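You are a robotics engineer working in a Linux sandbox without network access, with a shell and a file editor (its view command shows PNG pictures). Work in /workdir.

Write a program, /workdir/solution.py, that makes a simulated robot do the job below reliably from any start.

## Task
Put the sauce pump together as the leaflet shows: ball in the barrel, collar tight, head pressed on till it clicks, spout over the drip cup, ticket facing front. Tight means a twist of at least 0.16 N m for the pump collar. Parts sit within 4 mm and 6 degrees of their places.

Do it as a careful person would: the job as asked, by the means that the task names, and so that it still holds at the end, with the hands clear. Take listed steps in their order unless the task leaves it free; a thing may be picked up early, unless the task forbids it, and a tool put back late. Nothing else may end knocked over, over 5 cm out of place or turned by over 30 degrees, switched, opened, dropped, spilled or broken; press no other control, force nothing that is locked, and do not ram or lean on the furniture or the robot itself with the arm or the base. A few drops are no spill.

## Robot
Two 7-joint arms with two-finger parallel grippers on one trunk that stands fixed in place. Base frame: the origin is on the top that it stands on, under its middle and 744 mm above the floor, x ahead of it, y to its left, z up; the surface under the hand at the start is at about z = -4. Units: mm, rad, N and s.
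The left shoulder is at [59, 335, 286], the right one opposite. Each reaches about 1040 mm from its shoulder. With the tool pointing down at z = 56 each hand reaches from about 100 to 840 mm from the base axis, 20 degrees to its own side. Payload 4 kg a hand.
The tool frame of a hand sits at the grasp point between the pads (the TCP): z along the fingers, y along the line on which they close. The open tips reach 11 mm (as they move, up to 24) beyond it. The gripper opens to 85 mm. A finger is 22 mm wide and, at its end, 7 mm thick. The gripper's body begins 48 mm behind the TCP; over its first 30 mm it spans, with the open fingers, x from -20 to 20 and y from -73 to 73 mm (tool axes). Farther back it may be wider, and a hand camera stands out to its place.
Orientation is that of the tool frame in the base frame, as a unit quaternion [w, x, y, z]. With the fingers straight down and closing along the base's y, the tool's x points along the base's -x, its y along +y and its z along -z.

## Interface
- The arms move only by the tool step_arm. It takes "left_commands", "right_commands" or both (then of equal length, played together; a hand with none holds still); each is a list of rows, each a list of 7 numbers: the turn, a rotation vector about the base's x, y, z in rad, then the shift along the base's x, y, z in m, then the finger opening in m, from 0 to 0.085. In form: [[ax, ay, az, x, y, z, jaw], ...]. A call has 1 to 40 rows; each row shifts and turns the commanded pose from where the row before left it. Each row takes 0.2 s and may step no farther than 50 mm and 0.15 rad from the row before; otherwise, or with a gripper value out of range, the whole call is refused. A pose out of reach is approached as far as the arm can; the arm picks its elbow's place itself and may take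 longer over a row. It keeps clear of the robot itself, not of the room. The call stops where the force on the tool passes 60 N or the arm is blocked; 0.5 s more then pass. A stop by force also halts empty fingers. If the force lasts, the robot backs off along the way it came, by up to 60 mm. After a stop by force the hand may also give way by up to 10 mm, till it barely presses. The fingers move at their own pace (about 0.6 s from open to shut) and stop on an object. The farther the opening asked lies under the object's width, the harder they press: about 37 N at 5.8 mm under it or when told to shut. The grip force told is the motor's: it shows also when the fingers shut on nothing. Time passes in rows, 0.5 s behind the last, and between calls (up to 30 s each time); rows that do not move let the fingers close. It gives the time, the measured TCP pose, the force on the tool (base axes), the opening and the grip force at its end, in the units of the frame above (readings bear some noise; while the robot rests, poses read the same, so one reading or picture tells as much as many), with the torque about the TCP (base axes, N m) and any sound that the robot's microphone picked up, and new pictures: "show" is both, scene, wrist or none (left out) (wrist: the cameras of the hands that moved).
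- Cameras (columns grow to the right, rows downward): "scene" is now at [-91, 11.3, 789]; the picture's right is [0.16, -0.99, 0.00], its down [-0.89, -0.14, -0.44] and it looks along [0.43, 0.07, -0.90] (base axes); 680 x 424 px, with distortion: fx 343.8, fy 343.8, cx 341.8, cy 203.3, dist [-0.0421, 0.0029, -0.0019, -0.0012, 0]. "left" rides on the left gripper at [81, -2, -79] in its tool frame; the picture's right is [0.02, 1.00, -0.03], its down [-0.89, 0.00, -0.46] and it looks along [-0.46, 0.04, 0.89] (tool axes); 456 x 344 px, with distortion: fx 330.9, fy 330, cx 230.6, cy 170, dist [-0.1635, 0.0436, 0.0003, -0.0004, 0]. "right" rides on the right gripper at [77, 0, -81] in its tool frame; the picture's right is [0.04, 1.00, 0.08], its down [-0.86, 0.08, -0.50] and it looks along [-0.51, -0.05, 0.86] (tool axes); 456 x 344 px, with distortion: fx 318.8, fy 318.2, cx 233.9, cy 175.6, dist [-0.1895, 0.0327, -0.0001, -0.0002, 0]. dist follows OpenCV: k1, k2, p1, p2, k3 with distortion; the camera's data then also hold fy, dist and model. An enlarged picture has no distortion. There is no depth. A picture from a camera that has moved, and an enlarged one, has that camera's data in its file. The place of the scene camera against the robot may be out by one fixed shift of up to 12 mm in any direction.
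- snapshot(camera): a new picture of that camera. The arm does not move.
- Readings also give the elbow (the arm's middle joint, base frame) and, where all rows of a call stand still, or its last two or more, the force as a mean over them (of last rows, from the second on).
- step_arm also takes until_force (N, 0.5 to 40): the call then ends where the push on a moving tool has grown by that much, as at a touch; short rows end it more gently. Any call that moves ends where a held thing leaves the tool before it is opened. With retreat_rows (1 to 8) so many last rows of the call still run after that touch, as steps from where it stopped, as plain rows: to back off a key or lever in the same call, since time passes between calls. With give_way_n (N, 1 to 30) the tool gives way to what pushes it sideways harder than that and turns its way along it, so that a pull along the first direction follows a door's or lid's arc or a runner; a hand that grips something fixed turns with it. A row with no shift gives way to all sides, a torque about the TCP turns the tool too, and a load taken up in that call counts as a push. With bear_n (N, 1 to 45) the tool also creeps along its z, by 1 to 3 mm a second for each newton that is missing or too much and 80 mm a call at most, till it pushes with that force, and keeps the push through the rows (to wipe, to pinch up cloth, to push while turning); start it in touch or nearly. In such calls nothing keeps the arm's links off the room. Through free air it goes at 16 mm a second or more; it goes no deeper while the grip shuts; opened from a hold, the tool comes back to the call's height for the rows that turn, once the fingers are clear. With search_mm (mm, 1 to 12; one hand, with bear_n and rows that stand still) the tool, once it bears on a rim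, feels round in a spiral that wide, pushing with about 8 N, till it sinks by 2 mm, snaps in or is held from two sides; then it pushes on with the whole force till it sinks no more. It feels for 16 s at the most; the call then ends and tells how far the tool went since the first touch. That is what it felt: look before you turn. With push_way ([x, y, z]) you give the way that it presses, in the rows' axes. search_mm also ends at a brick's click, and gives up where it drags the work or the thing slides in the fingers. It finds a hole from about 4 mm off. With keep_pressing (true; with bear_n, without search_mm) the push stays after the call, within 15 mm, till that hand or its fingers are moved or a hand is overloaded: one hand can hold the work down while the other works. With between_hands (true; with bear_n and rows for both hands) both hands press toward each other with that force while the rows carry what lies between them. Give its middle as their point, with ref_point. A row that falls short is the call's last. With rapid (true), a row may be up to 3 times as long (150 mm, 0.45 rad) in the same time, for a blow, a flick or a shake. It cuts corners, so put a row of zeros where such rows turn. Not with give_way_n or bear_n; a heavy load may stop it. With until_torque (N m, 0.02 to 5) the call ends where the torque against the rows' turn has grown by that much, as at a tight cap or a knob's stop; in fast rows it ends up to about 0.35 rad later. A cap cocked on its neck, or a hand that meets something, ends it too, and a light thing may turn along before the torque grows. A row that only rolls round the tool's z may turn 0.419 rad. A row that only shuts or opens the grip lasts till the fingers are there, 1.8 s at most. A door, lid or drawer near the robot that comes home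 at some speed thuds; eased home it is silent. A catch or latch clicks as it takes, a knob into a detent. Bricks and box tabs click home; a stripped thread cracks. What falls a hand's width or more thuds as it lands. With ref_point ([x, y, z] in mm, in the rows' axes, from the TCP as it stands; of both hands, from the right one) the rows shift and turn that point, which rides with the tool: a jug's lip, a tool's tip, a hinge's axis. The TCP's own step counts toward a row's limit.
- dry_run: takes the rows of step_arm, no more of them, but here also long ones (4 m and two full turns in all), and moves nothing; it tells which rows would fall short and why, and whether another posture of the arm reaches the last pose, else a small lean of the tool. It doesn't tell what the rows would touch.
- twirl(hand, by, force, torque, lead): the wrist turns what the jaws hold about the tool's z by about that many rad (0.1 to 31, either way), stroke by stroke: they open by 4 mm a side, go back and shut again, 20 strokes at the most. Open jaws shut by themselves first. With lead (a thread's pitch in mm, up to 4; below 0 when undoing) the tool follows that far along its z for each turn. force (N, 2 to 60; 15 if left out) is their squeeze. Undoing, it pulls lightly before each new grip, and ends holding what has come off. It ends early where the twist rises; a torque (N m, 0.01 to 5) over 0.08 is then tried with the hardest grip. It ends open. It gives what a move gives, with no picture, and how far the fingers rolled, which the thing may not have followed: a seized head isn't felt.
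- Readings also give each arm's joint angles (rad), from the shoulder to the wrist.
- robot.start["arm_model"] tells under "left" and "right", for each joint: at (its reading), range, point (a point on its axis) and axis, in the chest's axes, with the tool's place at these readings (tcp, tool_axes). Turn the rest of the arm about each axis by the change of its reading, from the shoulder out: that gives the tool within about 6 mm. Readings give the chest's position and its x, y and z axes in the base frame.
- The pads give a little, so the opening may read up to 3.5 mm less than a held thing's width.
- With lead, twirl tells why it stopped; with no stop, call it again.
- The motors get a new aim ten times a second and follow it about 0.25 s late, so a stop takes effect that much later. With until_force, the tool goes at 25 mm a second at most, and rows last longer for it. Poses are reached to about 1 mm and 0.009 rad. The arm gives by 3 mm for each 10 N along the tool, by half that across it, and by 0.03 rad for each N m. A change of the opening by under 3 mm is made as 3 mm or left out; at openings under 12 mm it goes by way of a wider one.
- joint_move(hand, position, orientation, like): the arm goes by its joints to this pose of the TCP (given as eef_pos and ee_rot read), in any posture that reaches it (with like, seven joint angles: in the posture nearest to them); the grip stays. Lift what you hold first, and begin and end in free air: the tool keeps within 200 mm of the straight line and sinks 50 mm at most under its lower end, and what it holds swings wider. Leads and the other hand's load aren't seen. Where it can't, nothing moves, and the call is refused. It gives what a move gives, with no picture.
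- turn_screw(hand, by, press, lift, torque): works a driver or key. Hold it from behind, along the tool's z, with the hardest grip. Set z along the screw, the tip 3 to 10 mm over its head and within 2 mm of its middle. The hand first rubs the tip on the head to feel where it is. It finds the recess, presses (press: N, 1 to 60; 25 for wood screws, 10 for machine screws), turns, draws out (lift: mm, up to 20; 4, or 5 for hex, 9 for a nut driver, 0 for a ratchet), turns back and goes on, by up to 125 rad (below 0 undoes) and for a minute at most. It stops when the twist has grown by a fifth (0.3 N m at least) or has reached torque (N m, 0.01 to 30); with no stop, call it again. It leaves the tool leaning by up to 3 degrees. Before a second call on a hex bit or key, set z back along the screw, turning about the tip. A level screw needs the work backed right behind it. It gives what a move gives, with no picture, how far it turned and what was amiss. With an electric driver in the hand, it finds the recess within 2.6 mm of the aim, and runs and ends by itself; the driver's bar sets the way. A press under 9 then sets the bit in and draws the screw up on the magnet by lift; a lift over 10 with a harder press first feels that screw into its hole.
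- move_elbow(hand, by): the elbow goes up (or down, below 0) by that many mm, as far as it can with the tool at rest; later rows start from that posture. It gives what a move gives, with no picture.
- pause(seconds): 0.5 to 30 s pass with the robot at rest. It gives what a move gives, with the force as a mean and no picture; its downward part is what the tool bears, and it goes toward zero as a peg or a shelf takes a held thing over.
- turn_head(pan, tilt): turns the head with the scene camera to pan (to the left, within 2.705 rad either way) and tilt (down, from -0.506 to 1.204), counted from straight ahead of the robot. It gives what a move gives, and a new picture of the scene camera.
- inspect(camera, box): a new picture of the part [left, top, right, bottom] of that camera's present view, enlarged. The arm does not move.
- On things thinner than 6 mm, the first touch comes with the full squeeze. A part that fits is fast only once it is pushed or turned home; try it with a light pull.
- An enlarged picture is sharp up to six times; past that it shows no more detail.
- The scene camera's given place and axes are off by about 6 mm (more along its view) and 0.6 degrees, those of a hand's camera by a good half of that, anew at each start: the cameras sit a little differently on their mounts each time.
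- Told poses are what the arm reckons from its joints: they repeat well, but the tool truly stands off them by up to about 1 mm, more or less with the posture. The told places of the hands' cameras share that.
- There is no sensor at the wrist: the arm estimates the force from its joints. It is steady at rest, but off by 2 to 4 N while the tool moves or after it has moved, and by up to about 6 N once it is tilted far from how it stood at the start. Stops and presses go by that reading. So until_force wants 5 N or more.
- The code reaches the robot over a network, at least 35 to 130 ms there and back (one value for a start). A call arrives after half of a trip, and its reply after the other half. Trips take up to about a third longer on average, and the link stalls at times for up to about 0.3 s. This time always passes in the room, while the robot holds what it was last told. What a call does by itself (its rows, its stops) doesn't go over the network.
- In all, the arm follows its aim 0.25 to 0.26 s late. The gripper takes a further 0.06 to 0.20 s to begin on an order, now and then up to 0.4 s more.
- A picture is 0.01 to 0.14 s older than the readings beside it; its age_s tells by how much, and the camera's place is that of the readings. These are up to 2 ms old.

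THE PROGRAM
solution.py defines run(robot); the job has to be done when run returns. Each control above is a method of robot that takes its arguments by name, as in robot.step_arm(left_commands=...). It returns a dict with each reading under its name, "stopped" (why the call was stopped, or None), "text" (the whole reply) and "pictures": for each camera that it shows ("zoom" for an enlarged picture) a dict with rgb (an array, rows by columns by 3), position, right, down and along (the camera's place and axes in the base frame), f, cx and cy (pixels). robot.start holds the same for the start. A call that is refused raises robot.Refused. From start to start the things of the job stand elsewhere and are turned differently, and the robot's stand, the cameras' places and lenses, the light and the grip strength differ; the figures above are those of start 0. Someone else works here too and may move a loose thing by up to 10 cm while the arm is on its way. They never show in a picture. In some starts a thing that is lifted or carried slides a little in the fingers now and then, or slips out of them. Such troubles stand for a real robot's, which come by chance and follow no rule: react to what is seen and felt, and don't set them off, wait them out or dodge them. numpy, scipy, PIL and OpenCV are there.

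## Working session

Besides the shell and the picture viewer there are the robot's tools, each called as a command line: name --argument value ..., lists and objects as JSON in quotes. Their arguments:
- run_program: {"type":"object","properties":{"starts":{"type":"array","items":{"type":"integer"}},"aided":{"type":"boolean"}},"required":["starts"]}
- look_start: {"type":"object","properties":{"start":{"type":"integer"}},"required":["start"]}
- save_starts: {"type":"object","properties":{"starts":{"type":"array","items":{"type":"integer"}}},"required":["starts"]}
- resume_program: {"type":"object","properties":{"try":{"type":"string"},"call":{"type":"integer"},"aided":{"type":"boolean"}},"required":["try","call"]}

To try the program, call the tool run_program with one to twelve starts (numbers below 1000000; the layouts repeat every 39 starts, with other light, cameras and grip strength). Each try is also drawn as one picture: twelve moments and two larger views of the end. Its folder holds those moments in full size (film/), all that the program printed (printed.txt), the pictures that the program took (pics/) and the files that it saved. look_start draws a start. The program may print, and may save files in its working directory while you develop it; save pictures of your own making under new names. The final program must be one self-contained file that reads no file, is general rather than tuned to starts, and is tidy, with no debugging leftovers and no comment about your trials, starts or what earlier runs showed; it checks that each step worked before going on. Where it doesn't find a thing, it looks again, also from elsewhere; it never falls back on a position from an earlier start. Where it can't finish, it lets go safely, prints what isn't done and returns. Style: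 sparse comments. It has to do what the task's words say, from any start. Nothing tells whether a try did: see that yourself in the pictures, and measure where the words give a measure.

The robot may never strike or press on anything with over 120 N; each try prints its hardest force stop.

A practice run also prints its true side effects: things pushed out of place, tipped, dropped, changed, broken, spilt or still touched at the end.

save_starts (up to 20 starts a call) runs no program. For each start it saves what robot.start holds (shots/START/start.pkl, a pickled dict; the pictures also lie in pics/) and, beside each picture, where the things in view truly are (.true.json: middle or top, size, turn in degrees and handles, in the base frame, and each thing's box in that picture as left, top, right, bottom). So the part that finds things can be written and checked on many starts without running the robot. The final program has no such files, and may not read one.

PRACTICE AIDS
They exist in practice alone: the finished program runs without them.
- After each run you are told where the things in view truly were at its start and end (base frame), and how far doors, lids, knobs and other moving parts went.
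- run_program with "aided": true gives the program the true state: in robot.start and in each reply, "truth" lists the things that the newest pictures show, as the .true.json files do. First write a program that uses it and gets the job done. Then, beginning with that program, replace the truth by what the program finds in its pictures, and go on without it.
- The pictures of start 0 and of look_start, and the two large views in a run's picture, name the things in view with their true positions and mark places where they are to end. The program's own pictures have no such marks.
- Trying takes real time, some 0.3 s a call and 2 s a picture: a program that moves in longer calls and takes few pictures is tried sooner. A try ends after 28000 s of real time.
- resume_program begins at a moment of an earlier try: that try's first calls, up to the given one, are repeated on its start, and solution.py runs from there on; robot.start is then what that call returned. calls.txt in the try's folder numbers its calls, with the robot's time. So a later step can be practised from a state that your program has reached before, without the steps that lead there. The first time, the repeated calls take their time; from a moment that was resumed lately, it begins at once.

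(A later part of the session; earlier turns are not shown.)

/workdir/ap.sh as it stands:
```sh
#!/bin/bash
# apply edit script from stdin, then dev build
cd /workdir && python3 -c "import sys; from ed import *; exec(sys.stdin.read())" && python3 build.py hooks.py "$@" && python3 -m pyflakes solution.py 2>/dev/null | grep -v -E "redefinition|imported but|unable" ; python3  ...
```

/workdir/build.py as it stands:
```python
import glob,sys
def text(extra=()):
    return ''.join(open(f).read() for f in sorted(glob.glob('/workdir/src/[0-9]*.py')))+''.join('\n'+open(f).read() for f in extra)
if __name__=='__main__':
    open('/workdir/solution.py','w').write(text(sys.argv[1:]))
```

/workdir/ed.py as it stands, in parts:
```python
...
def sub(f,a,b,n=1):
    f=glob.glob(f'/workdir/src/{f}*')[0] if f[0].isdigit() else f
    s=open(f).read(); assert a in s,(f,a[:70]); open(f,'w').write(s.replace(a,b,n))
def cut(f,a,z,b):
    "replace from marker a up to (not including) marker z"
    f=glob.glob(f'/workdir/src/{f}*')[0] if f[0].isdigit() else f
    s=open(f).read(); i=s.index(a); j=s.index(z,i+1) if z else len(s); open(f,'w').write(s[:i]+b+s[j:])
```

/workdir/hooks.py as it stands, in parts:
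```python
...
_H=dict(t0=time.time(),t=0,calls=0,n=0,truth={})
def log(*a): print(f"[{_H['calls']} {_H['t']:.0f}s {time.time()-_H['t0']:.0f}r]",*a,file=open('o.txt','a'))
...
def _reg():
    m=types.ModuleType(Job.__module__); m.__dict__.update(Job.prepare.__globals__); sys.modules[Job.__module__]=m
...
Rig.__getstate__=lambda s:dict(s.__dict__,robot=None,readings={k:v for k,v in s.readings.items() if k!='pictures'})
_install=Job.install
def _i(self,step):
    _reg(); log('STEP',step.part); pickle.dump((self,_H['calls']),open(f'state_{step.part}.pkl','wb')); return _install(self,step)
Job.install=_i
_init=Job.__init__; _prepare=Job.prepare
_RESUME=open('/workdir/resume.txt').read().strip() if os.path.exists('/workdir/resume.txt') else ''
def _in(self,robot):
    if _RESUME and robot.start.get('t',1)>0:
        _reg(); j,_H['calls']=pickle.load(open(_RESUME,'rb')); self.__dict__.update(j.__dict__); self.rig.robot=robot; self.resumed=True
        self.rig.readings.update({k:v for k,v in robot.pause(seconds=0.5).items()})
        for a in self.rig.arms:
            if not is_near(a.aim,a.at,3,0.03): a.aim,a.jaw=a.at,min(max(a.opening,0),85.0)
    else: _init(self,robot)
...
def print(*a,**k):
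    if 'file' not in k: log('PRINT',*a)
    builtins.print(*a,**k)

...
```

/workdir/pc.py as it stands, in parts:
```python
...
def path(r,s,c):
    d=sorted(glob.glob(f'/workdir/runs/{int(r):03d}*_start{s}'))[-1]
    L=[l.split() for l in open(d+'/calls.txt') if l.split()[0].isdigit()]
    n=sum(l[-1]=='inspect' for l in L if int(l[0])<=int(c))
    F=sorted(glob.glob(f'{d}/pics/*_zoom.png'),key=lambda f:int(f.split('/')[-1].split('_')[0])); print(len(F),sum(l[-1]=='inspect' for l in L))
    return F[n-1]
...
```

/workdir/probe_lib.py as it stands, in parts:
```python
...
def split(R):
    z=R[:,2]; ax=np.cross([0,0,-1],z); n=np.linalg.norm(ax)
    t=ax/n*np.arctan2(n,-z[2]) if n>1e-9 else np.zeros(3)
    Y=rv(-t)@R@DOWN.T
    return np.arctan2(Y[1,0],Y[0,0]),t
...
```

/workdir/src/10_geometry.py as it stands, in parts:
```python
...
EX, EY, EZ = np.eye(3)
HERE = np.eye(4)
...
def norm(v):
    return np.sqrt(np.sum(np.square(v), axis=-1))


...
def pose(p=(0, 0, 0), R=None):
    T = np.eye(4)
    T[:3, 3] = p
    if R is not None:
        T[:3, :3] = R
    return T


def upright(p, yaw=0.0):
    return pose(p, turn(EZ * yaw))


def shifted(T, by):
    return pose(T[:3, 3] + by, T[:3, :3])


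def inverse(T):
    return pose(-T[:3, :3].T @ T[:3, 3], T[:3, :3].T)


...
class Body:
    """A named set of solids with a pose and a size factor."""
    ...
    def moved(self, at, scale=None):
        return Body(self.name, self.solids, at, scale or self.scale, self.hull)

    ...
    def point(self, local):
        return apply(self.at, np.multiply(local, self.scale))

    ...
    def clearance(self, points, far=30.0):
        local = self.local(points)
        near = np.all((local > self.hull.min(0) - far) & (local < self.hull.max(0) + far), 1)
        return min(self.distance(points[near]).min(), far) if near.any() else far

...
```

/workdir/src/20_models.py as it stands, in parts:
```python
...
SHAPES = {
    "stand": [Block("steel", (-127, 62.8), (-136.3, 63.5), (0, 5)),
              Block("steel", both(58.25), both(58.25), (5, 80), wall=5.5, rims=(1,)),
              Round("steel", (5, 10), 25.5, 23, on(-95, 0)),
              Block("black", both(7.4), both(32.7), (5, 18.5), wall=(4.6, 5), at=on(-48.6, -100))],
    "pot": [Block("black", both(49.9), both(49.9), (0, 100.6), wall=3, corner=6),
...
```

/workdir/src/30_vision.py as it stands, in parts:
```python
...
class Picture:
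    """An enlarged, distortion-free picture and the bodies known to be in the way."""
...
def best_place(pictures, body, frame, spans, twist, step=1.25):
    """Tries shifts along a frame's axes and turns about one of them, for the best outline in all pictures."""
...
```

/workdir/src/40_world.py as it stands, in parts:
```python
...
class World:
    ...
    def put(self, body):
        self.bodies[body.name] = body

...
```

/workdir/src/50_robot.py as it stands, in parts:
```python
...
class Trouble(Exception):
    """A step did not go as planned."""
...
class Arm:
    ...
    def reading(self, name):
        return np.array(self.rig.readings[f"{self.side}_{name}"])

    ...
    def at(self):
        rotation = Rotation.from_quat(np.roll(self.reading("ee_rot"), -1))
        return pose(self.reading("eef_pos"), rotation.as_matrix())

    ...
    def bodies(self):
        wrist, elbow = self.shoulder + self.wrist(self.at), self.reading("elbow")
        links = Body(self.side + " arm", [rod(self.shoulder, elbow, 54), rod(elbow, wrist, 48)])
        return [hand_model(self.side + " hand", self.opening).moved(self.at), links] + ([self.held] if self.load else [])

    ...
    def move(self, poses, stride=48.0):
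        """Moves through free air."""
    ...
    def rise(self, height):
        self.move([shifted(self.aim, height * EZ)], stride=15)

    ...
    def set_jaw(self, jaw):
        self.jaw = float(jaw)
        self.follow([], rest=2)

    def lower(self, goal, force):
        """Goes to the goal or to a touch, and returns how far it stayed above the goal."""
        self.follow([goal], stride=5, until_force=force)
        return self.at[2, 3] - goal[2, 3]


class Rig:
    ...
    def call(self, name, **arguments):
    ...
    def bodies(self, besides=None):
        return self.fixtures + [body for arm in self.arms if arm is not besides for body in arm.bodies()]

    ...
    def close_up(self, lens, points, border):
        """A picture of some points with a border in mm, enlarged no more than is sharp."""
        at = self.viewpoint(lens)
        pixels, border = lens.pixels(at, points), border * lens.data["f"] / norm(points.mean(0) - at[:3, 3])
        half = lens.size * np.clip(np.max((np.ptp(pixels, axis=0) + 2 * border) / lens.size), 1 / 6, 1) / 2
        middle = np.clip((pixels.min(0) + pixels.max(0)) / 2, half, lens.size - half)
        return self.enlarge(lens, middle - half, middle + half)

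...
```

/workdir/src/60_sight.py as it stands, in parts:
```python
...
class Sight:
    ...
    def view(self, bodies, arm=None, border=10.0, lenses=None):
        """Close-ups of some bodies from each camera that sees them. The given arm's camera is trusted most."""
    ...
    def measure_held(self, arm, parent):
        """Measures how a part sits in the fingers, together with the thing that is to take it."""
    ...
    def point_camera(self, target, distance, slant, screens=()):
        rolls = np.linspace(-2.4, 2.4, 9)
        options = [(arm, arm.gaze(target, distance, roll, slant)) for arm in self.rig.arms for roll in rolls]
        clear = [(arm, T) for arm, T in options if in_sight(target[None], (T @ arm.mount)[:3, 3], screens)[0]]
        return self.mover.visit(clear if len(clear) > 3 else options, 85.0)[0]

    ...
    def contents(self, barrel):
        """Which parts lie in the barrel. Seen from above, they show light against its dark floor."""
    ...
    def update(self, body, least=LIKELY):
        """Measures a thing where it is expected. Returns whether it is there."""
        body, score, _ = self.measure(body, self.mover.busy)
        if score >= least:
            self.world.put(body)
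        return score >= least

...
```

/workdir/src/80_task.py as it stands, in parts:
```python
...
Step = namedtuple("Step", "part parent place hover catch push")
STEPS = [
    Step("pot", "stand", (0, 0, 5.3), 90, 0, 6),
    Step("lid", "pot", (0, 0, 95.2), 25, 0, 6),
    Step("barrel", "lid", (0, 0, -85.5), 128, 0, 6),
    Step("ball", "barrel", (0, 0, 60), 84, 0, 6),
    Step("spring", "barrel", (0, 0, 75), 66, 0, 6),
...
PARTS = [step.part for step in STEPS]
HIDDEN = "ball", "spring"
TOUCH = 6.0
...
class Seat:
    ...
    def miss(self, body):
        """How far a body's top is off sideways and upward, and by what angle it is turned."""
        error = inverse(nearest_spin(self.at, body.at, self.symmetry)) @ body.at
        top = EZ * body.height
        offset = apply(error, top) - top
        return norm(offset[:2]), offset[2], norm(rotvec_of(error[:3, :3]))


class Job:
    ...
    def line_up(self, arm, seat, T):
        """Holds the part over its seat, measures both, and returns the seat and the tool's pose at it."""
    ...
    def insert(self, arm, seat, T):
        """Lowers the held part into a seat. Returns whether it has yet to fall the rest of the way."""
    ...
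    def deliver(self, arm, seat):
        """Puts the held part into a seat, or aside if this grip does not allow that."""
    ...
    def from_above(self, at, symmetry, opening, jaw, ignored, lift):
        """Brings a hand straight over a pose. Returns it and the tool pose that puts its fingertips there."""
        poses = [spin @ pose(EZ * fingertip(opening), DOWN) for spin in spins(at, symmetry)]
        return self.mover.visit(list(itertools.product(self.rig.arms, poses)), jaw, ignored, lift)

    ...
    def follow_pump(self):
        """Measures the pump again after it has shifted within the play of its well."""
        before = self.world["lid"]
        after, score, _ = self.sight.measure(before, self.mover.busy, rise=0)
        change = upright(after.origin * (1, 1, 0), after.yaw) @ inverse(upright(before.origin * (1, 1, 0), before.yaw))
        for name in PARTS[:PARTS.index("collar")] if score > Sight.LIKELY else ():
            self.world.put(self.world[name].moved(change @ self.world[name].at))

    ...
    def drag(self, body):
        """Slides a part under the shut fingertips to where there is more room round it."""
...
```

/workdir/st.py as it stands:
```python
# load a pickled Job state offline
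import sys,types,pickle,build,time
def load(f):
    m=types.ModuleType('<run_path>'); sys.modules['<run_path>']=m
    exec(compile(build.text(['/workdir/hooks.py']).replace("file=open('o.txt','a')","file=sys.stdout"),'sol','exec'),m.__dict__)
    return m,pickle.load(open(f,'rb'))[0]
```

```bash
cd /workdir && cat ed.py | head -20; ./ap.sh <<'EOF'
sub('10','from contextlib import suppress\n','from contextlib import suppress\nfrom copy import copy\n')
sub('10','''    @property
    def origin(self):''','''    def joined(self, other, at):
        """This body with another one's solids fixed to it at a pose in its own frame."""
        solids = [copy(solid) for solid in other.solids]
        for solid in solids:
            solid.at = at @ solid.at
        return Body(self.name, self.solids + solids, self.at, self.scale)

    @property
    def origin(self):''')
sub('50','''    def follow(self, poses, stride=48.0, rest=0, **options):
        """Moves through the poses and keeps track of the commanded pose."""
        rows = self.rows(poses, stride) + [[0.0] * 6 + [self.jaw / 1000]] * rest
        start, goal = self.aim, poses[-1] if len(poses) else self.aim
        for k in range(0, len(rows), 40):
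            reply = self.rig.call("step_arm", **{self.side + "_commands": rows[k:k + 40]}, **options)
            if reply["stopped"] or "out of reach" in reply["text"]:
                break
''','''    def play(self, poses, stride, rest, **options):
        rows = self.rows(poses, stride) + [[0.0] * 6 + [self.jaw / 1000]] * rest
        for k in range(0, len(rows), 40):
            reply = self.rig.call("step_arm", **{self.side + "_commands": rows[k:k + 40]}, **options)
            if reply["stopped"] or "out of reach" in reply["text"]:
                break
        return reply

    def follow(self, poses, stride=48.0, rest=0, **options):
        """Moves through the poses and keeps track of the commanded pose."""
        start, goal = self.aim, poses[-1] if len(poses) else self.aim
        reply = self.play(poses, stride, rest, **options)
''')
sub('50','''        return self.at[2, 3] - goal[2, 3]

''','''        return self.at[2, 3] - goal[2, 3]

    def push(self, goal, force):
        """Pushes down to the goal, the force or a click, and returns whether it clicked.

        The arm yields sideways under load, so each small step also brings it back over the goal.
        """
        limit, clicked = self.reading("force")[2] + force, False
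        for _ in range(30):
            above = (self.at - goal)[2, 3]
            if clicked or above < 0 or self.reading("force")[2] > limit:
                break
            aim = shifted(goal, EZ * (above - 1.5)) @ inverse(self.at) @ self.aim
            reply = self.play([aim], 15, 1)
            log('  push',(self.at-goal)[:3,3],self.reading("force"),(aim-goal)[:3,3],reply.get("heard"))
            self.aim = self.at if reply["stopped"] else aim
            clicked = any(sound in str(reply.get("heard")) for sound in ("snap", "click"))
        self.follow([shifted(goal, EZ * (self.at - goal)[2, 3])], rest=1)
        return clicked

''')
sub('50','''        self.robot, self.readings, self.sounds = robot, dict(robot.start), ""''','''        self.robot, self.readings = robot, dict(robot.start)''')
sub('50','''        self.sounds += str(reply.get("heard") or "")\n''','')
sub('55','''        room = min([room] + [hand.clearance(body.cloud) - 10 for body in self.rig.fixtures])''',
'''        fixed = np.vstack([body.cloud + back * T[:3, 2] for body in self.rig.fixtures for back in (0, 110)])
        room = min(room, hand.clearance(fixed) - 10)''')
sub('60','''            held = best_place(pictures, arm.held,''','''            others = [best_place(pictures, body, HERE, (5, 5, 0), 0 * EZ) for body in others]
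            held = best_place(pictures, arm.held,''')
sub('60','''    def contents(self, barrel):
        """Which parts lie in the barrel. Seen from above, they show light against its dark floor."""
        arm = self.point_camera(barrel.point((0, 0, 70)), 290, 0.0)
        picture, = self.view([barrel], arm, lenses=[arm.lens])
''','''    def contents(self, barrel):
        """Which parts lie in the barrel. Seen from above, they show light against its dark floor."""
        lens = self.point_camera(barrel.point((0, 0, 70)), 290, 0.0).lens
        picture = Picture(self.rig.close_up(lens, barrel.corners, 10), lens)
''')
sub('80','''    Step("ball", "barrel", (0, 0, 60), 84, 0, 6),
    Step("spring", "barrel", (0, 0, 75), 66, 0, 6),
    Step("plunger", "barrel", (0, 0, 111), 31, 13, 20),''','''    Step("ball", "lid", (0, 0, -25.5), 84, 0, 6),
    Step("spring", "lid", (0, 0, -10.5), 66, 0, 6),
    Step("plunger", "lid", (0, 0, 25.5), 31, 13, 18),''')
sub('80','Step("head", "plunger", (0, 0, 57.2), 21, 4.5, 36)','Step("head", "lid", (0, 0, 82.7), 21, 4.5, 36)')
sub('80','''GIVE = 0.45  # mm that the arm and the grip may yield for each N\n''','')
sub('80','''parent.top if step.parent == "barrel" else''','''parent.top if step.part in (*HIDDEN, "plunger") else''')
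sub('80','''    def pick(self, name, seat):''','''    def seated(self, name):
        return Body(name, SHAPES[name], self.seat(STEPS[PARTS.index(name)]).at, self.world.scale)

    def pick(self, name, seat):''')
sub('80','self.seat(STEPS[PARTS.index("cup")]).at[:3, 3]','self.seated("cup").origin')
cut('80','    def insert(self','    def deliver(self','''    def insert(self, arm, seat, T):
        """Lowers the held part into a seat. Returns whether it has yet to fall the rest of the way."""
        step = seat.step
        for attempt in range(3):
            seat, T = self.line_up(arm, seat, T)
            falls = seat.miss(arm.load.moved(T @ arm.load.at))[1] > 1
            bottom = T if falls else shifted(T, -5 * EZ)
            arm.lower(bottom, TOUCH)
            log('GAP',(arm.at - T)[2, 3])
            if attempt and (arm.at - T)[2, 3] > step.catch + 2:
                arm.follow([], rest=2, bear_n=TOUCH + 4 * attempt, search_mm=3, push_way=[0, 0, -1])
                bottom = shifted(arm.aim, EZ * (bottom - arm.aim)[2, 3])
                arm.lower(bottom, TOUCH)
            gap = (arm.at - T)[2, 3]
            if step.push > TOUCH:
                if arm.push(bottom, step.push):
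                    self.fastened.add(step.part)
                with suppress(Trouble):
                    self.sight.measure_held(arm, step.parent)
                gap = seat.miss(arm.held)[1]
            if gap <= step.catch + 2 or step.part in self.fastened:
                return falls
            arm.rise(8)
        raise Trouble(f"the {step.part} does not go in")

''')
sub('80','''[body.name, "plunger"], 35)''','''[body.name, "lid"], 35)''')
cut('80','        self.follow_pump()','    def drag(self','''        self.sight.update(self.world["lid"])

    def press(self, body, seat):
        """Presses a part home from the top with shut fingertips."""
        arm, T = self.from_above(shifted(seat.at, EZ * (body.top - seat.at[2, 3])), 0, 0, 0, [body.name], 20)
        bottom = shifted(T, EZ * (seat.at[2, 3] + body.height - body.top - 5))
        arm.lower(bottom, TOUCH)
        arm.push(bottom, 44)
        self.fastened.add(body.name)
        arm.move([shifted(T, 25 * EZ)], stride=15)
        arm.set_jaw(60)

''')
sub('80','''        ghost = self.world[step.part].moved(self.seat(step).at)''','''        ghost = self.seated(step.part)''')
sub('80','''self.world.bodies.get(name), Body(name, SHAPES[name], seat.at, self.world.scale)''','''self.world.bodies.get(name), self.seated(name)''')
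sub('80','''contents(self.world["barrel"])''','''contents(self.seated("barrel"))''')
sub('80','''            self.done.append(step.part)
        for step in reversed''','''            self.done.append(step.part)
            if step.part in ("barrel", "plunger", "collar"):
                self.world.join(step.parent, step.part, pose(step.place))
        for step in reversed''')
sub('40','''    def without(self, *names):''','''    def join(self, name, other, at):
        """Makes one body part of another that stands upright, so that both are measured as one."""
        body = self[name]
        self.put(body.moved(upright(body.origin, body.yaw)).joined(self.bodies.pop(other), at))

    def without(self, *names):''')
sub('60','''        others, turns = [self.world[parent]] if parent else [], arm''','''        others, turns = [self.world[parent]] if parent else [], arm''')
EOF
python3 - <<'EOF'
s=open('/workdir/hooks.py').read()
s=s.replace("""        _reg(); j,_H['calls']=pickle.load(open(_RESUME,'rb')); self""","""        _reg(); j,_H['calls']=min((pickle.load(open('/workdir/runs/'+f,'rb')) for f in _RESUME.split()),key=lambda x:abs(x[0].rig.readings['t']-robot.start['t'])+sum(norm(a.reading('eef_pos')-robot.start.get(a.side+'_eef_pos',0)) for a in x[0].rig.arms if a.side+'_eef_pos' in robot.start))
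        for s in STEPS:
            if s.part in j.done and s.part in ('barrel','plunger','collar') and s.part in j.world.bodies: j.world.join('lid',s.part,pose(s.place))
        self""")
s=s.replace("_reg(); log('STEP',step.part);","_reg(); log('STEP',step.part)\n    if step.part in _STOP: raise Trouble('STOP')\n    if 1:").replace("_install=Job.install","_STOP=open('/workdir/stop.txt').read().split() if os.path.exists('/workdir/stop.txt') else []\n_install=Job.install")
open('/workdir/hooks.py','w').write(s)
EOF
echo "029_start3/state_head.pkl 029_start4/state_head.pkl 033_start6/state_head.pkl 029_start8/state_head.pkl 028_start7/state_head.pkl" > resume.txt; echo cup > stop.txt; ./ap.sh </dev/null; for r in 029_start3 029_start4 033_start6 029_start8 028_start7; do grep -m1 "STEP head" runs/$r/o.txt; done; python3 - <<'EOF'
import sys; sys.path.insert(0,'/workdir')
import st
for r in ('029_start3','033_start6'):
    m,j=st.load(f'/workdir/runs/{r}/state_head.pkl'); print(j.__dict__.keys(),j.rig.arms[0].__dict__.keys(),j.rig.scene.__dict__.keys(),j.mover.__dict__.keys(),j.world.__dict__.keys())
EOF
```

```text
import glob
def sub(f,a,b,n=1):
    f=glob.glob(f'/workdir/src/{f}*')[0] if f[0].isdigit() else f
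    s=open(f).read(); assert a in s,(f,a[:70]); open(f,'w').write(s.replace(a,b,n))
def cut(f,a,z,b):
    "replace from marker a up to (not including) marker z"
    f=glob.glob(f'/workdir/src/{f}*')[0] if f[0].isdigit() else f
    s=open(f).read(); i=s.index(a); j=s.index(z,i+1) if z else len(s); open(f,'w').write(s[:i]+b+s[j:])
[346 417s 756r] STEP head
[444 482s 891r] STEP head
[486 552s 823r] STEP head
[374 475s 832r] STEP head
[423 507s 805r] STEP head
dict_keys(['rig', 'world', 'mover', 'sight', 'done', 'homes', 'fastened']) dict_keys(['rig', 'side', 'sign', 'lens', 'mount', 'shoulder', 'sweep', 'aim', 'samples', 'jaw', 'load']) dict_keys(['name', 'data', 'fix', 'casts', 'size']) dict_keys(['rig', 'world', 'busy', 'failures']) dict_keys(['table', 'scale', 'bodies', 'margin'])
dict_keys(['rig', 'world', 'mover', 'sight', 'done', 'homes', 'fastened', 'resumed']) dict_keys(['rig', 'side', 'sign', 'lens', 'mount', 'shoulder', 'sweep', 'aim', 'samples', 'jaw', 'load']) dict_keys(['name', 'data', 'fix', 'casts', 'size']) dict_keys(['rig', 'world', 'busy', 'failures']) dict_keys(['table', 'scale', 'bodies', 'margin', 'bare'])
```

```bash
cd /workdir && tail -1 runs/033_start6/calls.txt; tail -1 runs/033_start6/o.txt | cut -c1-60; tail -1 runs/029_start3/calls.txt; tail -1 runs/029_start3/o.txt | cut -c1-60
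```

```text
632 726.4 s inspect
[606 726s 1065r] END maxrss 295 cpu 94
504 632.4 s step_arm
[500 625s 1039r] miss head 1.7 0.3 3.2
```

resume_program --try "029_start3" --call 346 --aided true

```text
start 3: the program crashed; ended at 420 s after 7 calls; force stops 0; side effects: none; picture: runs/036_start3/film.png
truly, at the start (base frame, mm): square sauce pot middle [406.0, 344.0, 49.0], turned 117.0 degrees; sauce pot lid middle [218.0, 387.0, 14.0], turned -13.0 degrees; pump barrel middle [325.0, -117.0, 68.0], turned -163.0 degrees; pump spring middle [93.0, 121.0, 16.0], turned -62.0 degrees; pump plunger middle [239.0, -13.0, 32.0], turned 165.0 degrees; drip cup middle [145.0, -30.0, 12.0], turned 118.0 degrees; oyster sauce ticket middle [335.0, 524.0, 27.0], turned 113.0 degrees; pump collar middle [92.0, -126.0, 15.0], turned -119.0 degrees; pump head middle [82.0, -233.0, 13.0], turned -77.0 degrees; leaflet middle [502.0, 40.0, 123.0], turned -91.0 degrees; draining board middle [278.0, -121.0, 21.0], turned -100.0 degrees; tasting cups carton middle [569.0, 585.0, 107.0], turned -128.0 degrees; tasting cups carton middle [538.0, -338.0, 107.0], turned -102.0 degrees; ticket rest middle [335.0, 524.0, 7.0], turned -67.0 degrees
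truly, at the end (base frame, mm): square sauce pot middle [291.0, 168.0, 55.0], turned 175.0 degrees; sauce pot lid middle [291.0, 169.0, 112.0], turned -4.0 degrees; pump plunger middle [291.0, 169.0, 156.0], turned 158.0 degrees; drip cup middle [145.0, -30.0, 12.0], turned 118.0 degrees; oyster sauce ticket middle [335.0, 524.0, 27.0], turned 113.0 degrees; pump collar middle [291.0, 169.0, 130.0], turned 136.0 degrees; pump head middle [82.0, -233.0, 13.0], turned -77.0 degrees; leaflet middle [502.0, 40.0, 123.0], turned -91.0 degrees; draining board middle [278.0, -121.0, 21.0], turned -100.0 degrees; ticket rest middle [335.0, 524.0, 7.0], turned -67.0 degrees
tion.py", line 1377, in travel
    for up, across, down in itertools.islice(self.routes(arm, goal, jaw, heights), 4):
                            ~~~~~~~~~~~~~~~~^^^^^^^^^^^^^^^^^^^^^^^^^^^^^^^^^^^^^^^^^
  File "solution.py", line 1358, in routes
    legs = self.climb(arm, arm.aim, arm.opening, heights[-1]), self.climb(arm, goal, jaw, heights[-1])
           ~~~~~~~~~~^^^^^^^^^^^^^^^^^^^^^^^^^^^^^^^^^^^^^^^^
  File "solution.py", line 1328, in climb
    room = self.gauge(arm, jaw)
  File "solution.py", line 1317, in gauge
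    points = np.vstack([body.cloud for body in self.rig.bodies(arm) + self.world.without() + [arm.sweep]])
                                                                                              ^^^^^^^^^
AttributeError: 'Arm' object has no attribute 'sweep'

During handling of the above exception, another exception occurred:

Traceback (most recent call last):
  File "solution.py", line 2199, in run
    job.finish()
    ~~~~~~~~~~^^
  File "solution.py", line 2286, in _f
    _fin(self); log('END maxrss',resource.getrusage(resource.RUSAGE_SELF).ru_maxrss//1024,'cpu',round(time.process_time()))
    ~~~~^^^^^^
  File "solution.py", line 2188, in finish
    self.mover.park(arm)
    ~~~~~~~~~~~~~~~^^^^^
  File "solution.py", line 1397, in park
    self.travel(arm, pose(place, turn(level(out + PI / 2) * 0.5) @ turn(EZ * out) @ DOWN), 85.0)
    ~~~~~~~~~~~^^^^^^^^^^^^^^^^^^^^^^^^^^^^^^^^^^^^^^^^^^^^^^^^^^^^^^^^^^^^^^^^^^^^^^^^^^^^^^^^^
  File "solution.py", line 1377, in travel
    for up, across, down in itertools.islice(self.routes(arm, goal, jaw, heights), 4):
                            ~~~~~~~~~~~~~~~~^^^^^^^^^^^^^^^^^^^^^^^^^^^^^^^^^^^^^^^^^
  File "solution.py", line 1358, in routes
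    legs = self.climb(arm, arm.aim, arm.opening, heights[-1]), self.climb(arm, goal, jaw, heights[-1])
           ~~~~~~~~~~^^^^^^^^^^^^^^^^^^^^^^^^^^^^^^^^^^^^^^^^
  File "solution.py", line 1328, in climb
    room = self.gauge(arm, jaw)
  File "solution.py", line 1317, in gauge
    points = np.vstack([body.cloud for body in self.rig.bodies(arm) + self.world.without() + [arm.sweep]])
                                                                                              ^^^^^^^^^
AttributeError: 'Arm' object has no attribute 'sweep'
```

```bash
cd /workdir && sed -i "s/    if 1: pickle.dump((self,_H\['calls'\]),open(f'state_{step.part}.pkl','wb')); return _install(self,step)/    if not os.path.exists(f'state_{step.part}.pkl'): pickle.dump((self,_H['calls']),open(f'state_{step.part}.pkl','wb'))\n    return _install(self,step)/" hooks.py && grep -n -A4 "^def _i(" hooks.py && rm -f stop.txt resume.txt && ./ap.sh </dev/null; nproc; free -g | head -2; df -h /workdir | tail -1
```

```text
58:def _i(self,step):
59-    _reg(); log('STEP',step.part)
60-    if step.part in _STOP: raise Trouble('STOP')
61-    if not os.path.exists(f'state_{step.part}.pkl'): pickle.dump((self,_H['calls']),open(f'state_{step.part}.pkl','wb'))
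62-    return _install(self,step)
2
               total        used        free      shared  buff/cache   available
Mem:               3           0           3           0           0           3
/dev/vda        252G  9.9G   72G  13% /
```

run_program --starts '[3,4,6,7,8,10,12,15]' --aided true

```text
start 3: the program ran to its end; ended at 633 s after 504 calls; force stops 0; side effects: none; picture: runs/037_start3/film.png
truly, at the start (base frame, mm): square sauce pot middle [406.0, 344.0, 49.0], turned 117.0 degrees; sauce pot lid middle [218.0, 387.0, 14.0], turned -13.0 degrees; pump barrel middle [325.0, -117.0, 68.0], turned -163.0 degrees; pump spring middle [93.0, 121.0, 16.0], turned -62.0 degrees; pump plunger middle [239.0, -13.0, 32.0], turned 165.0 degrees; drip cup middle [145.0, -30.0, 12.0], turned 118.0 degrees; oyster sauce ticket middle [335.0, 524.0, 27.0], turned 113.0 degrees; pump collar middle [92.0, -126.0, 15.0], turned -119.0 degrees; pump head middle [82.0, -233.0, 13.0], turned -77.0 degrees; leaflet middle [502.0, 40.0, 123.0], turned -91.0 degrees; draining board middle [278.0, -121.0, 21.0], turned -100.0 degrees; tasting cups carton middle [569.0, 585.0, 107.0], turned -128.0 degrees; tasting cups carton middle [538.0, -338.0, 107.0], turned -102.0 degrees; ticket rest middle [335.0, 524.0, 7.0], turned -67.0 degrees
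truly, at the end (base frame, mm): square sauce pot middle [291.0, 168.0, 55.0], turned 175.0 degrees; sauce pot lid middle [290.0, 168.0, 112.0], turned -5.0 degrees; pump plunger middle [290.0, 168.0, 156.0], turned 159.0 degrees; drip cup middle [199.0, 172.0, 18.0], turned -66.0 degrees; oyster sauce ticket middle [238.0, 72.0, 29.0], turned -93.0 degrees; pump collar middle [290.0, 168.0, 130.0], turned 11.0 degrees; pump head middle [249.0, 171.0, 191.0], turned -93.0 degrees; ticket rest middle [335.0, 524.0, 7.0], turned -67.0 degrees; tasting cups carton middle [569.0, 585.0, 107.0], turned -128.0 degrees
solution.py:1148: RuntimeWarning: invalid value encountered in arccos
  pitch = np.arcsin(wrist[2] / span) - np.arccos((FOREARM ** 2 + span ** 2 - UPPER_ARM ** 2) / (2 * FOREARM * span))

start 4: the program ran to its end; ended at 840 s after 703 calls; force stops 0; side effects: none; picture: runs/037_start4/film.png
truly, at the start (base frame, mm): square sauce pot middle [377.0, 3.0, 45.0], turned 30.0 degrees; sauce pot lid middle [99.0, -113.0, 10.0], turned -93.0 degrees; pump barrel middle [405.0, -392.0, 64.0], turned -157.0 degrees; valve ball middle [344.0, -379.0, 8.0], turned 178.0 degrees; pump spring middle [490.0, -194.0, 13.0], turned 150.0 degrees; pump plunger middle [291.0, -535.0, 29.0], turned -174.0 degrees; drip cup middle [236.0, -466.0, 9.0], turned -99.0 degrees; oyster sauce ticket middle [384.0, 211.0, 23.0], turned 80.0 degrees; pump collar middle [204.0, -321.0, 11.0], turned -103.0 degrees; pump head middle [422.0, -572.0, 9.0], turned -24.0 degrees; leaflet middle [627.0, -127.0, 139.0], turned -88.0 degrees; tasting cups carton middle [693.0, -583.0, 92.0], turned -94.0 degrees; draining board middle [389.0, -387.0,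 18.0], turned -92.0 degrees; ticket rest middle [384.0, 211.0, 4.0], turned -100.0 degrees
truly, at the end (base frame, mm): square sauce pot middle [381.0, -149.0, 50.0], turned 2.0 degrees; sauce pot lid middle [380.0, -149.0, 107.0], turned -88.0 degrees; pump spring middle [379.0, -150.0, 101.0], turned 148.0 degrees; pump plunger middle [380.0, -149.0, 150.0], turned 70.0 degrees; drip cup middle [291.0, -156.0, 14.0], turned 24.0 degrees; oyster sauce ticket middle [445.0, 126.0, -2.0], turned 54.0 degrees; pump collar middle [380.0, -149.0, 125.0], turned -115.0 degrees; pump head middle [340.0, -152.0, 185.0], turned -86.0 degrees; child shirts carton middle [485.0, 673.0, 94.0], turned -87.0 degrees; folded red t-shirt middle [40.0, 794.0, 48.0], turned -86.0 degrees; folded red t-shirt middle [36.0, 795.0, 27.0], turned -85.0 degrees; folded red t-shirt middle [35.0, 790.0, 7.0], turned -87.0 degrees; draining board middle [389.0, -387.0, 18.0], turned -92.0 degrees
solution.py:1148: RuntimeWarning: invalid value encountered in arccos
  pitch = np.arcsin(wrist[2] / span) - np.arccos((FOREARM ** 2 + span ** 2 - UPPER_ARM ** 2) / (2 * FOREARM * span))
Trouble with the plunger: the right hand did not arrive (stopped in row 9 (right hand): the held thing left the tool; the commanded pose is now the measured one).
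Trouble with the ticket: the left hand did not arrive (stopped in row 13 (left hand): the held thing left the tool; the commanded pose is now the measured one).
solution.py:2238: RuntimeWarning: invalid value encountered in arccos
  log('plan',body.name,f'{time.time()-t:.1f}r',*((p.arm.side,f'cost {p.cost:.1f} grip {p.grip.cost:.1f} tilt {np.degrees(np.arccos(-p.pick[2,2])):.0f} roll {p.arm.posture(p.pick)[3]:.1f}') if p else ('NONE',)))
Trouble with the ticket: the fingers did not get hold of the ticket.
Trouble with the ticket: neither hand can get there.
Trouble with the ticket: neither hand can get there.
Trouble with the ticket: neither hand can get there.
Trouble with the ticket: neither hand can get there.
Stopped because the ticket could not be put in its place. Not done: ticket.

start 6: the program ran to its end; ended at 758 s after 632 calls; force stops 0; side effects: none; picture: runs/037_start6/film.png
truly, at the start (base frame, mm): square sauce pot middle [669.0, 129.0, 44.0], turned -102.0 degrees; sauce pot lid middle [389.0, 341.0, 7.0], turned 119.0 degrees; pump barrel middle [289.0, -74.0, 64.0], turned 73.0 degrees; valve ball middle [191.0, -40.0, 5.0], turned -84.0 degrees; pump spring middle [374.0, 200.0, 16.0], turned -114.0 degrees; pump plunger middle [340.0, -112.0, 27.0], turned -41.0 degrees; drip cup middle [113.0, -117.0, 6.0], turned -117.0 degrees; oyster sauce ticket middle [670.0, 355.0, 21.0], turned 88.0 degrees; pump collar middle [143.0, 40.0, 8.0], turned -94.0 degrees; pump head middle [218.0, -224.0, 6.0], turned -167.0 degrees; leaflet middle [517.0, -143.0, 128.0], turned -123.0 degrees; ticket rest middle [670.0, 355.0, 0.0], turned -92.0 degrees; draining board middle [250.0, -57.0, 15.0], turned -137.0 degrees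; tasting cups carton middle [291.0, -434.0, 95.0], turned -119.0 degrees; tasting cups carton middle [858.0, 279.0, 95.0], turned -154.0 degrees
truly, at the end (base frame, mm): square sauce pot middle [399.0, 114.0, 50.0], turned -131.0 degrees; sauce pot lid middle [398.0, 114.0, 110.0], turned 140.0 degrees; pump spring middle [397.0, 114.0, 103.0], turned -120.0 degrees; pump plunger middle [398.0, 114.0, 155.0], turned -50.0 degrees; drip cup middle [325.0, 175.0, 12.0], turned 39.0 degrees; oyster sauce ticket middle [316.0, -190.0, -5.0], turned 178.0 degrees; pump collar middle [398.0, 114.0, 129.0], turned 153.0 degrees; pump head middle [366.0, 141.0, 194.0], turned -130.0 degrees; tasting cups carton middle [291.0, -434.0, 95.0], turned -119.0 degrees
solution.py:1148: RuntimeWarning: invalid value encountered in arccos
  pitch = np.arcsin(wrist[2] / span) - np.arccos((FOREARM ** 2 + span ** 2 - UPPER_ARM ** 2) / (2 * FOREARM * span))
Trouble with the spring: the spring does not line up.
Trouble with the cup: there is no clear way for the right hand.
Trouble with the ticket: the left hand did not arrive (stopped in row 5 (left hand): the held thing left the tool; the commanded pose is now the measured one).
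Trouble with the ticket: the ticket has turned in the fingers.
Trouble with the ticket: neither hand can get there.
Trouble with the ticket: neither hand can get there.
Trouble with the ticket: neither hand can get there.
Trouble with the ticket: neither hand can get there.
Stopped because the ticket could not be put in its place. Not done: ticket.

start 7: the program ran to its end; ended at 706 s after 571 calls; force stops 0; side effects: none; picture: runs/037_start7/film.png
truly, at the start (base frame, mm): square sauce pot middle [370.0, 361.0, 44.0], turned 159.0 degrees; pump barrel middle [400.0, -43.0, 64.0], turned 22.0 degrees; valve ball middle [305.0, -82.0, 5.0], turned 134.0 degrees; pump spring middle [424.0, -230.0, 10.0], turned 60.0 degrees; pump plunger middle [270.0, 120.0, 33.0], turned -41.0 degrees; drip cup middle [183.0, -154.0, 5.0], turned -87.0 degrees; oyster sauce ticket middle [338.0, 517.0, 21.0], turned 63.0 degrees; pump collar middle [126.0, 7.0, 8.0], turned -102.0 degrees; pump head middle [234.0, -227.0, 6.0], turned -89.0 degrees; leaflet middle [598.0, 109.0, 127.0], turned -95.0 degrees; draining board middle [357.0, -75.0, 15.0], turned -94.0 degrees; tasting cups carton middle [607.0, -302.0, 89.0], turned -105.0 degrees; ticket rest middle [338.0, 517.0, 0.0], turned -117.0 degrees
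truly, at the end (base frame, mm): square sauce pot middle [344.0, 187.0, 50.0], turned 176.0 degrees; sauce pot lid middle [343.0, 187.0, 111.0], turned 176.0 degrees; pump plunger middle [344.0, 188.0, 157.0], turned -15.0 degrees; drip cup middle [247.0, 189.0, 11.0], turned 91.0 degrees; oyster sauce ticket middle [292.0, 85.0, 23.0], turned -91.0 degrees; pump collar middle [343.0, 187.0, 130.0], turned -18.0 degrees; pump head middle [301.0, 189.0, 196.0], turned -91.0 degrees; ticket rest middle [338.0, 517.0, 0.0], turned -117.0 degrees
solution.py:1148: RuntimeWarning: invalid value encountered in arccos
  pitch = np.arcsin(wrist[2] / span) - np.arccos((FOREARM ** 2 + span ** 2 - UPPER_ARM ** 2) / (2 * FOREARM * span))

start 8: the program ran to its end; ended at 652 s after 510 calls; force stops 0; side effects: none; picture: runs/037_start8/film.png
truly, at the start (base frame, mm): square sauce pot middle [403.0, 215.0, 42.0], turned 10.0 degrees; sauce pot lid middle [219.0, 4.0, 5.0], turned -80.0 degrees; pump barrel middle [481.0, -325.0, 62.0], turned 162.0 degrees; valve ball middle [415.0, -420.0, 3.0], turned 95.0 degrees; pump spring middle [297.0, -474.0, 8.0], turned 52.0 degrees; drip cup middle [190.0, -318.0, 3.0], turned -48.0 degrees; oyster sauce ticket middle [224.0, 160.0, 19.0], turned 136.0 degrees; pump collar middle [326.0, -371.0, 6.0], turned 15.0 degrees; pump head middle [457.0, -499.0, 4.0], turned -122.0 degrees; tasting cups carton middle [647.0, -573.0, 95.0], turned -29.0 degrees; draining board middle [456.0, -373.0, 13.0], turned -95.0 degrees; leaflet middle [649.0, -126.0, 117.0], turned -80.0 degrees
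truly, at the end (base frame, mm): square sauce pot middle [371.0, -127.0, 48.0], turned 4.0 degrees; sauce pot lid middle [370.0, -127.0, 108.0], turned -86.0 degrees; pump barrel middle [371.0, -128.0, 73.0], turned 157.0 degrees; valve ball middle [370.0, -127.0, 75.0], turned 103.0 degrees; pump plunger middle [371.0, -128.0, 153.0], turned -162.0 degrees; drip cup middle [276.0, -136.0, 9.0], turned 108.0 degrees; oyster sauce ticket middle [333.0, -233.0, 21.0], turned -84.0 degrees; pump collar middle [370.0, -127.0, 127.0], turned 76.0 degrees; pump head middle [329.0, -133.0, 191.0], turned -83.0 degrees; child shirts carton middle [449.0, 696.0, 86.0], turned -86.0 degrees; folded red t-shirt middle [1.0, 803.0, 42.0], turned -84.0 degrees
solution.py:1148: RuntimeWarning: invalid value encountered in arccos
  pitch = np.arcsin(wrist[2] / span) - np.arccos((FOREARM ** 2 + span ** 2 - UPPER_ARM ** 2) / (2 * FOREARM * span))

start 10: the program ran to its end; ended at 350 s after 206 calls; force stops 0; side effects: none; picture: runs/037_start10/film.png
truly, at the start (base frame, mm): square sauce pot middle [433.0, 541.0, 42.0], turned 113.0 degrees; sauce pot lid middle [278.0, 335.0, 6.0], turned 5.0 degrees; pump barrel middle [439.0, -48.0, 61.0], turned -68.0 degrees; valve ball middle [359.0, -85.0, 5.0], turned 8.0 degrees; pump spring middle [152.0, 9.0, 9.0], turned -106.0 degrees; pump plunger middle [319.0, 125.0, 31.0], turned -132.0 degrees; drip cup middle [153.0, -135.0, 5.0], turned -72.0 degrees; pump collar middle [358.0, 178.0, 13.0], turned 61.0 degrees; pump head middle [363.0, -236.0, 6.0], turned -77.0 degrees; tasting cups carton middle [577.0, 628.0, 89.0], turned -71.0 degrees; draining board middle [391.0, -62.0, 14.0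], turned -77.0 degrees; leaflet middle [597.0, 102.0, 126.0], turned -86.0 degrees
truly, at the end (base frame, mm): square sauce pot middle [433.0, 541.0, 42.0], turned 113.0 degrees; sauce pot lid middle [278.0, 335.0, 6.0], turned 5.0 degrees; pump barrel middle [439.0, -48.0, 61.0], turned -68.0 degrees; pump spring middle [152.0, 9.0, 9.0], turned -106.0 degrees; pump plunger middle [319.0, 125.0, 31.0], turned -132.0 degrees; drip cup middle [153.0, -135.0, 5.0], turned -72.0 degrees; oyster sauce ticket middle [145.0, 477.0, 20.0], turned 74.0 degrees; pump collar middle [356.0, 167.0, 13.0], turned 61.0 degrees; pump head middle [363.0, -236.0, 6.0], turned -77.0 degrees; ticket rest middle [145.0, 477.0, 0.0], turned -106.0 degrees; tasting cups carton middle [577.0, 628.0, 89.0], turned -71.0 degrees
solution.py:1148: RuntimeWarning: invalid value encountered in arccos
  pitch = np.arcsin(wrist[2] / span) - np.arccos((FOREARM ** 2 + span ** 2 - UPPER_ARM ** 2) / (2 * FOREARM * span))
Trouble with the pot: there was no way to grip the collar.
Trouble with the pot: there was no way to grip the collar.
Trouble with the pot: there was no way to grip the collar.
Trouble with the pot: there was no way to grip the collar.
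Stopped because the pot could not be put in its place. Not done: pot, lid, barrel, ball, spring, plunger, collar, head, cup, ticket.

start 12: the program ran to its end; ended at 508 s after 448 calls; force stops 0; side effects: none; picture: runs/037_start12/film.png
truly, at the start (base frame, mm): square sauce pot middle [507.0, 253.0, 47.0], turned 27.0 degrees; sauce pot lid middle [231.0, 349.0, 10.0], turned -34.0 degrees; pump barrel middle [435.0, -119.0, 67.0], turned 161.0 degrees; valve ball middle [356.0, -189.0, 8.0], turned 92.0 degrees; pump spring middle [359.0, 4.0, 19.0], turned 124.0 degrees; pump plunger middle [56.0, -148.0, 30.0], turned -164.0 degrees; drip cup middle [271.0, -198.0, 9.0], turned -98.0 degrees; oyster sauce ticket middle [381.0, 429.0, 24.0], turned 66.0 degrees; pump collar middle [144.0, -70.0, 11.0], turned -92.0 degrees; pump head middle [297.0, -280.0, 9.0], turned -80.0 degrees; draining board middle [412.0, -145.0, 18.0], turned -86.0 degrees; leaflet middle [635.0, -54.0, 126.0], turned -92.0 degrees; tasting cups carton middle [621.0, -409.0, 101.0], turned -92.0 degrees; ticket rest middle [381.0, 429.0, 4.0], turned -114.0 degrees; tasting cups carton middle [653.0, 519.0, 101.0], turned -101.0 degrees
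truly, at the end (base frame, mm): square sauce pot middle [379.0, 96.0, 53.0], turned -3.0 degrees; sauce pot lid middle [231.0, 350.0, 10.0], turned -34.0 degrees; pump barrel middle [435.0, -119.0, 67.0], turned 161.0 degrees; valve ball middle [356.0, -189.0, 8.0], turned 92.0 degrees; pump spring middle [359.0, 4.0, 19.0], turned 124.0 degrees; pump plunger middle [56.0, -148.0, 30.0], turned -164.0 degrees; drip cup middle [271.0, -198.0, 9.0], turned -98.0 degrees; oyster sauce ticket middle [381.0, 429.0, 24.0], turned 66.0 degrees; pump collar middle [144.0, -70.0, 11.0], turned -92.0 degrees; pump head middle [297.0, -280.0, 9.0], turned -80.0 degrees; ticket rest middle [381.0, 429.0, 4.0], turned -114.0 degrees
solution.py:1148: RuntimeWarning: invalid value encountered in arccos
  pitch = np.arcsin(wrist[2] / span) - np.arccos((FOREARM ** 2 + span ** 2 - UPPER_ARM ** 2) / (2 * FOREARM * span))
Trouble with the pot: the left hand did not arrive (stopped in row 5 (left hand): the held thing left the tool; the commanded pose is now the measured one).
Trouble with the pot: the left hand did not arrive (stopped in row 5 (left hand): the held thing left the tool; the commanded pose is now the measured one).
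Trouble with the lid: the lid does not go in.
Trouble with the lid: the lid does not go in.
Trouble with the lid: the lid does not go in.
Trouble with the lid: the lid does not go in.
Stopped because the lid could not be put in its place. Not done: lid, barrel, ball, spring, plunger, collar, head, cup, ticket.

start 15: the program ran to its end; ended at 1557 s after 1150 calls; force stops 19, the hardest at 92 N; side effects: supply cups0 was pushed out of place; picture: runs/037_start15/film.png
truly, at the start (base frame, mm): square sauce pot middle [413.0, 356.0, 39.0], turned 166.0 degrees; sauce pot lid middle [352.0, 169.0, 4.0], turned 92.0 degrees; pump barrel middle [375.0, -229.0, 58.0], turned 44.0 degrees; valve ball middle [300.0, -269.0, 3.0], turned 173.0 degrees; pump spring middle [361.0, -158.0, 7.0], turned -128.0 degrees; pump plunger middle [295.0, -317.0, 23.0], turned -79.0 degrees; drip cup middle [169.0, -283.0, 3.0], turned 95.0 degrees; oyster sauce ticket middle [220.0, 306.0, 17.0], turned 89.0 degrees; pump collar middle [162.0, -102.0, 6.0], turned -56.0 degrees; pump head middle [328.0, -425.0, 4.0], turned -73.0 degrees; leaflet middle [539.0, 56.0, 132.0], turned -90.0 degrees; draining board middle [337.0, -237.0, 12.0], turned -91.0 degrees; tasting cups carton middle [561.0, -451.0, 94.0], turned -61.0 degrees; ticket rest middle [220.0, 306.0, -2.0], turned -91.0 degrees
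truly, at the end (base frame, mm): square sauce pot middle [329.0, 15.0, 45.0], turned 179.0 degrees; sauce pot lid middle [352.0, 169.0, 4.0], turned 92.0 degrees; pump barrel middle [375.0, -229.0, 58.0], turned 44.0 degrees; valve ball middle [300.0, -269.0, 3.0], turned 173.0 degrees; pump spring middle [361.0, -158.0, 7.0], turned -128.0 degrees; pump plunger middle [295.0, -317.0, 23.0], turned -79.0 degrees; drip cup middle [169.0, -283.0, 3.0], turned 95.0 degrees; oyster sauce ticket middle [220.0, 306.0, 17.0], turned 89.0 degrees; pump collar middle [162.0, -102.0, 6.0], turned -56.0 degrees; pump head middle [328.0, -425.0, 4.0], turned -73.0 degrees; tasting cups carton middle [525.0, 501.0, 94.0], turned -59.0 degrees; child shirts carton middle [502.0, 826.0, 84.0], turned -92.0 degrees; tasting cups carton middle [561.0, -451.0, 94.0], turned -61.0 degrees
to grip the lid.
Trouble with the lid: the left hand did not arrive (stopped in row 30 (left hand): the force on the tool passed its limit at 68 N (the readings are from after the stop); the commanded pose is now the measured one).
Trouble with the lid: the left hand did not arrive (stopped in row 5 (left hand): the force on the tool passed its limit at 76 N (the readings are from after the stop); the commanded pose is now the measured one).
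Trouble with the lid: the left hand did not arrive (stopped in row 6 (left hand): the force on the tool passed its limit at 81 N (the readings are from after the stop); the commanded pose is now the measured one).
Trouble with the lid: the left hand did not arrive (stopped in row 5 (left hand): the force on the tool passed its limit at 74 N (the readings are from after the stop); the commanded pose is now the measured one).
Trouble with the lid: the left hand did not arrive (stopped in row 6 (left hand): the force on the tool passed its limit at 60 N (the readings are from after the stop); the commanded pose is now the measured one).
Trouble with the lid: the left hand did not arrive (stopped in row 5 (left hand): the force on the tool passed its limit at 83 N (the readings are from after the stop); the commanded pose is now the measured one).
Trouble with the lid: the left hand did not arrive (stopped in row 5 (left hand): the force on the tool passed its limit at 78 N (the readings are from after the stop); the commanded pose is now the measured one).
Trouble with the lid: the left hand did not arrive (stopped in row 4 (left hand): the force on the tool passed its limit at 73 N (the readings are from after the stop); the commanded pose is now the measured one).
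Trouble with the lid: the left hand did not arrive (stopped in row 4 (left hand): the force on the tool passed its limit at 68 N (the readings are from after the stop); the commanded pose is now the measured one).
Trouble with the lid: the left hand did not arrive (stopped in row 4 (left hand): the force on the tool passed its limit at 62 N (the readings are from after the stop); the commanded pose is now the measured one).
Trouble with the lid: the left hand did not arrive (stopped in row 4 (left hand): the force on the tool passed its limit at 66 N (the readings are from after the stop); the commanded pose is now the measured one).
Stopped because the lid could not be put in its place. Not done: lid, barrel, ball, spring, plunger, collar, head, cup, ticket.
```

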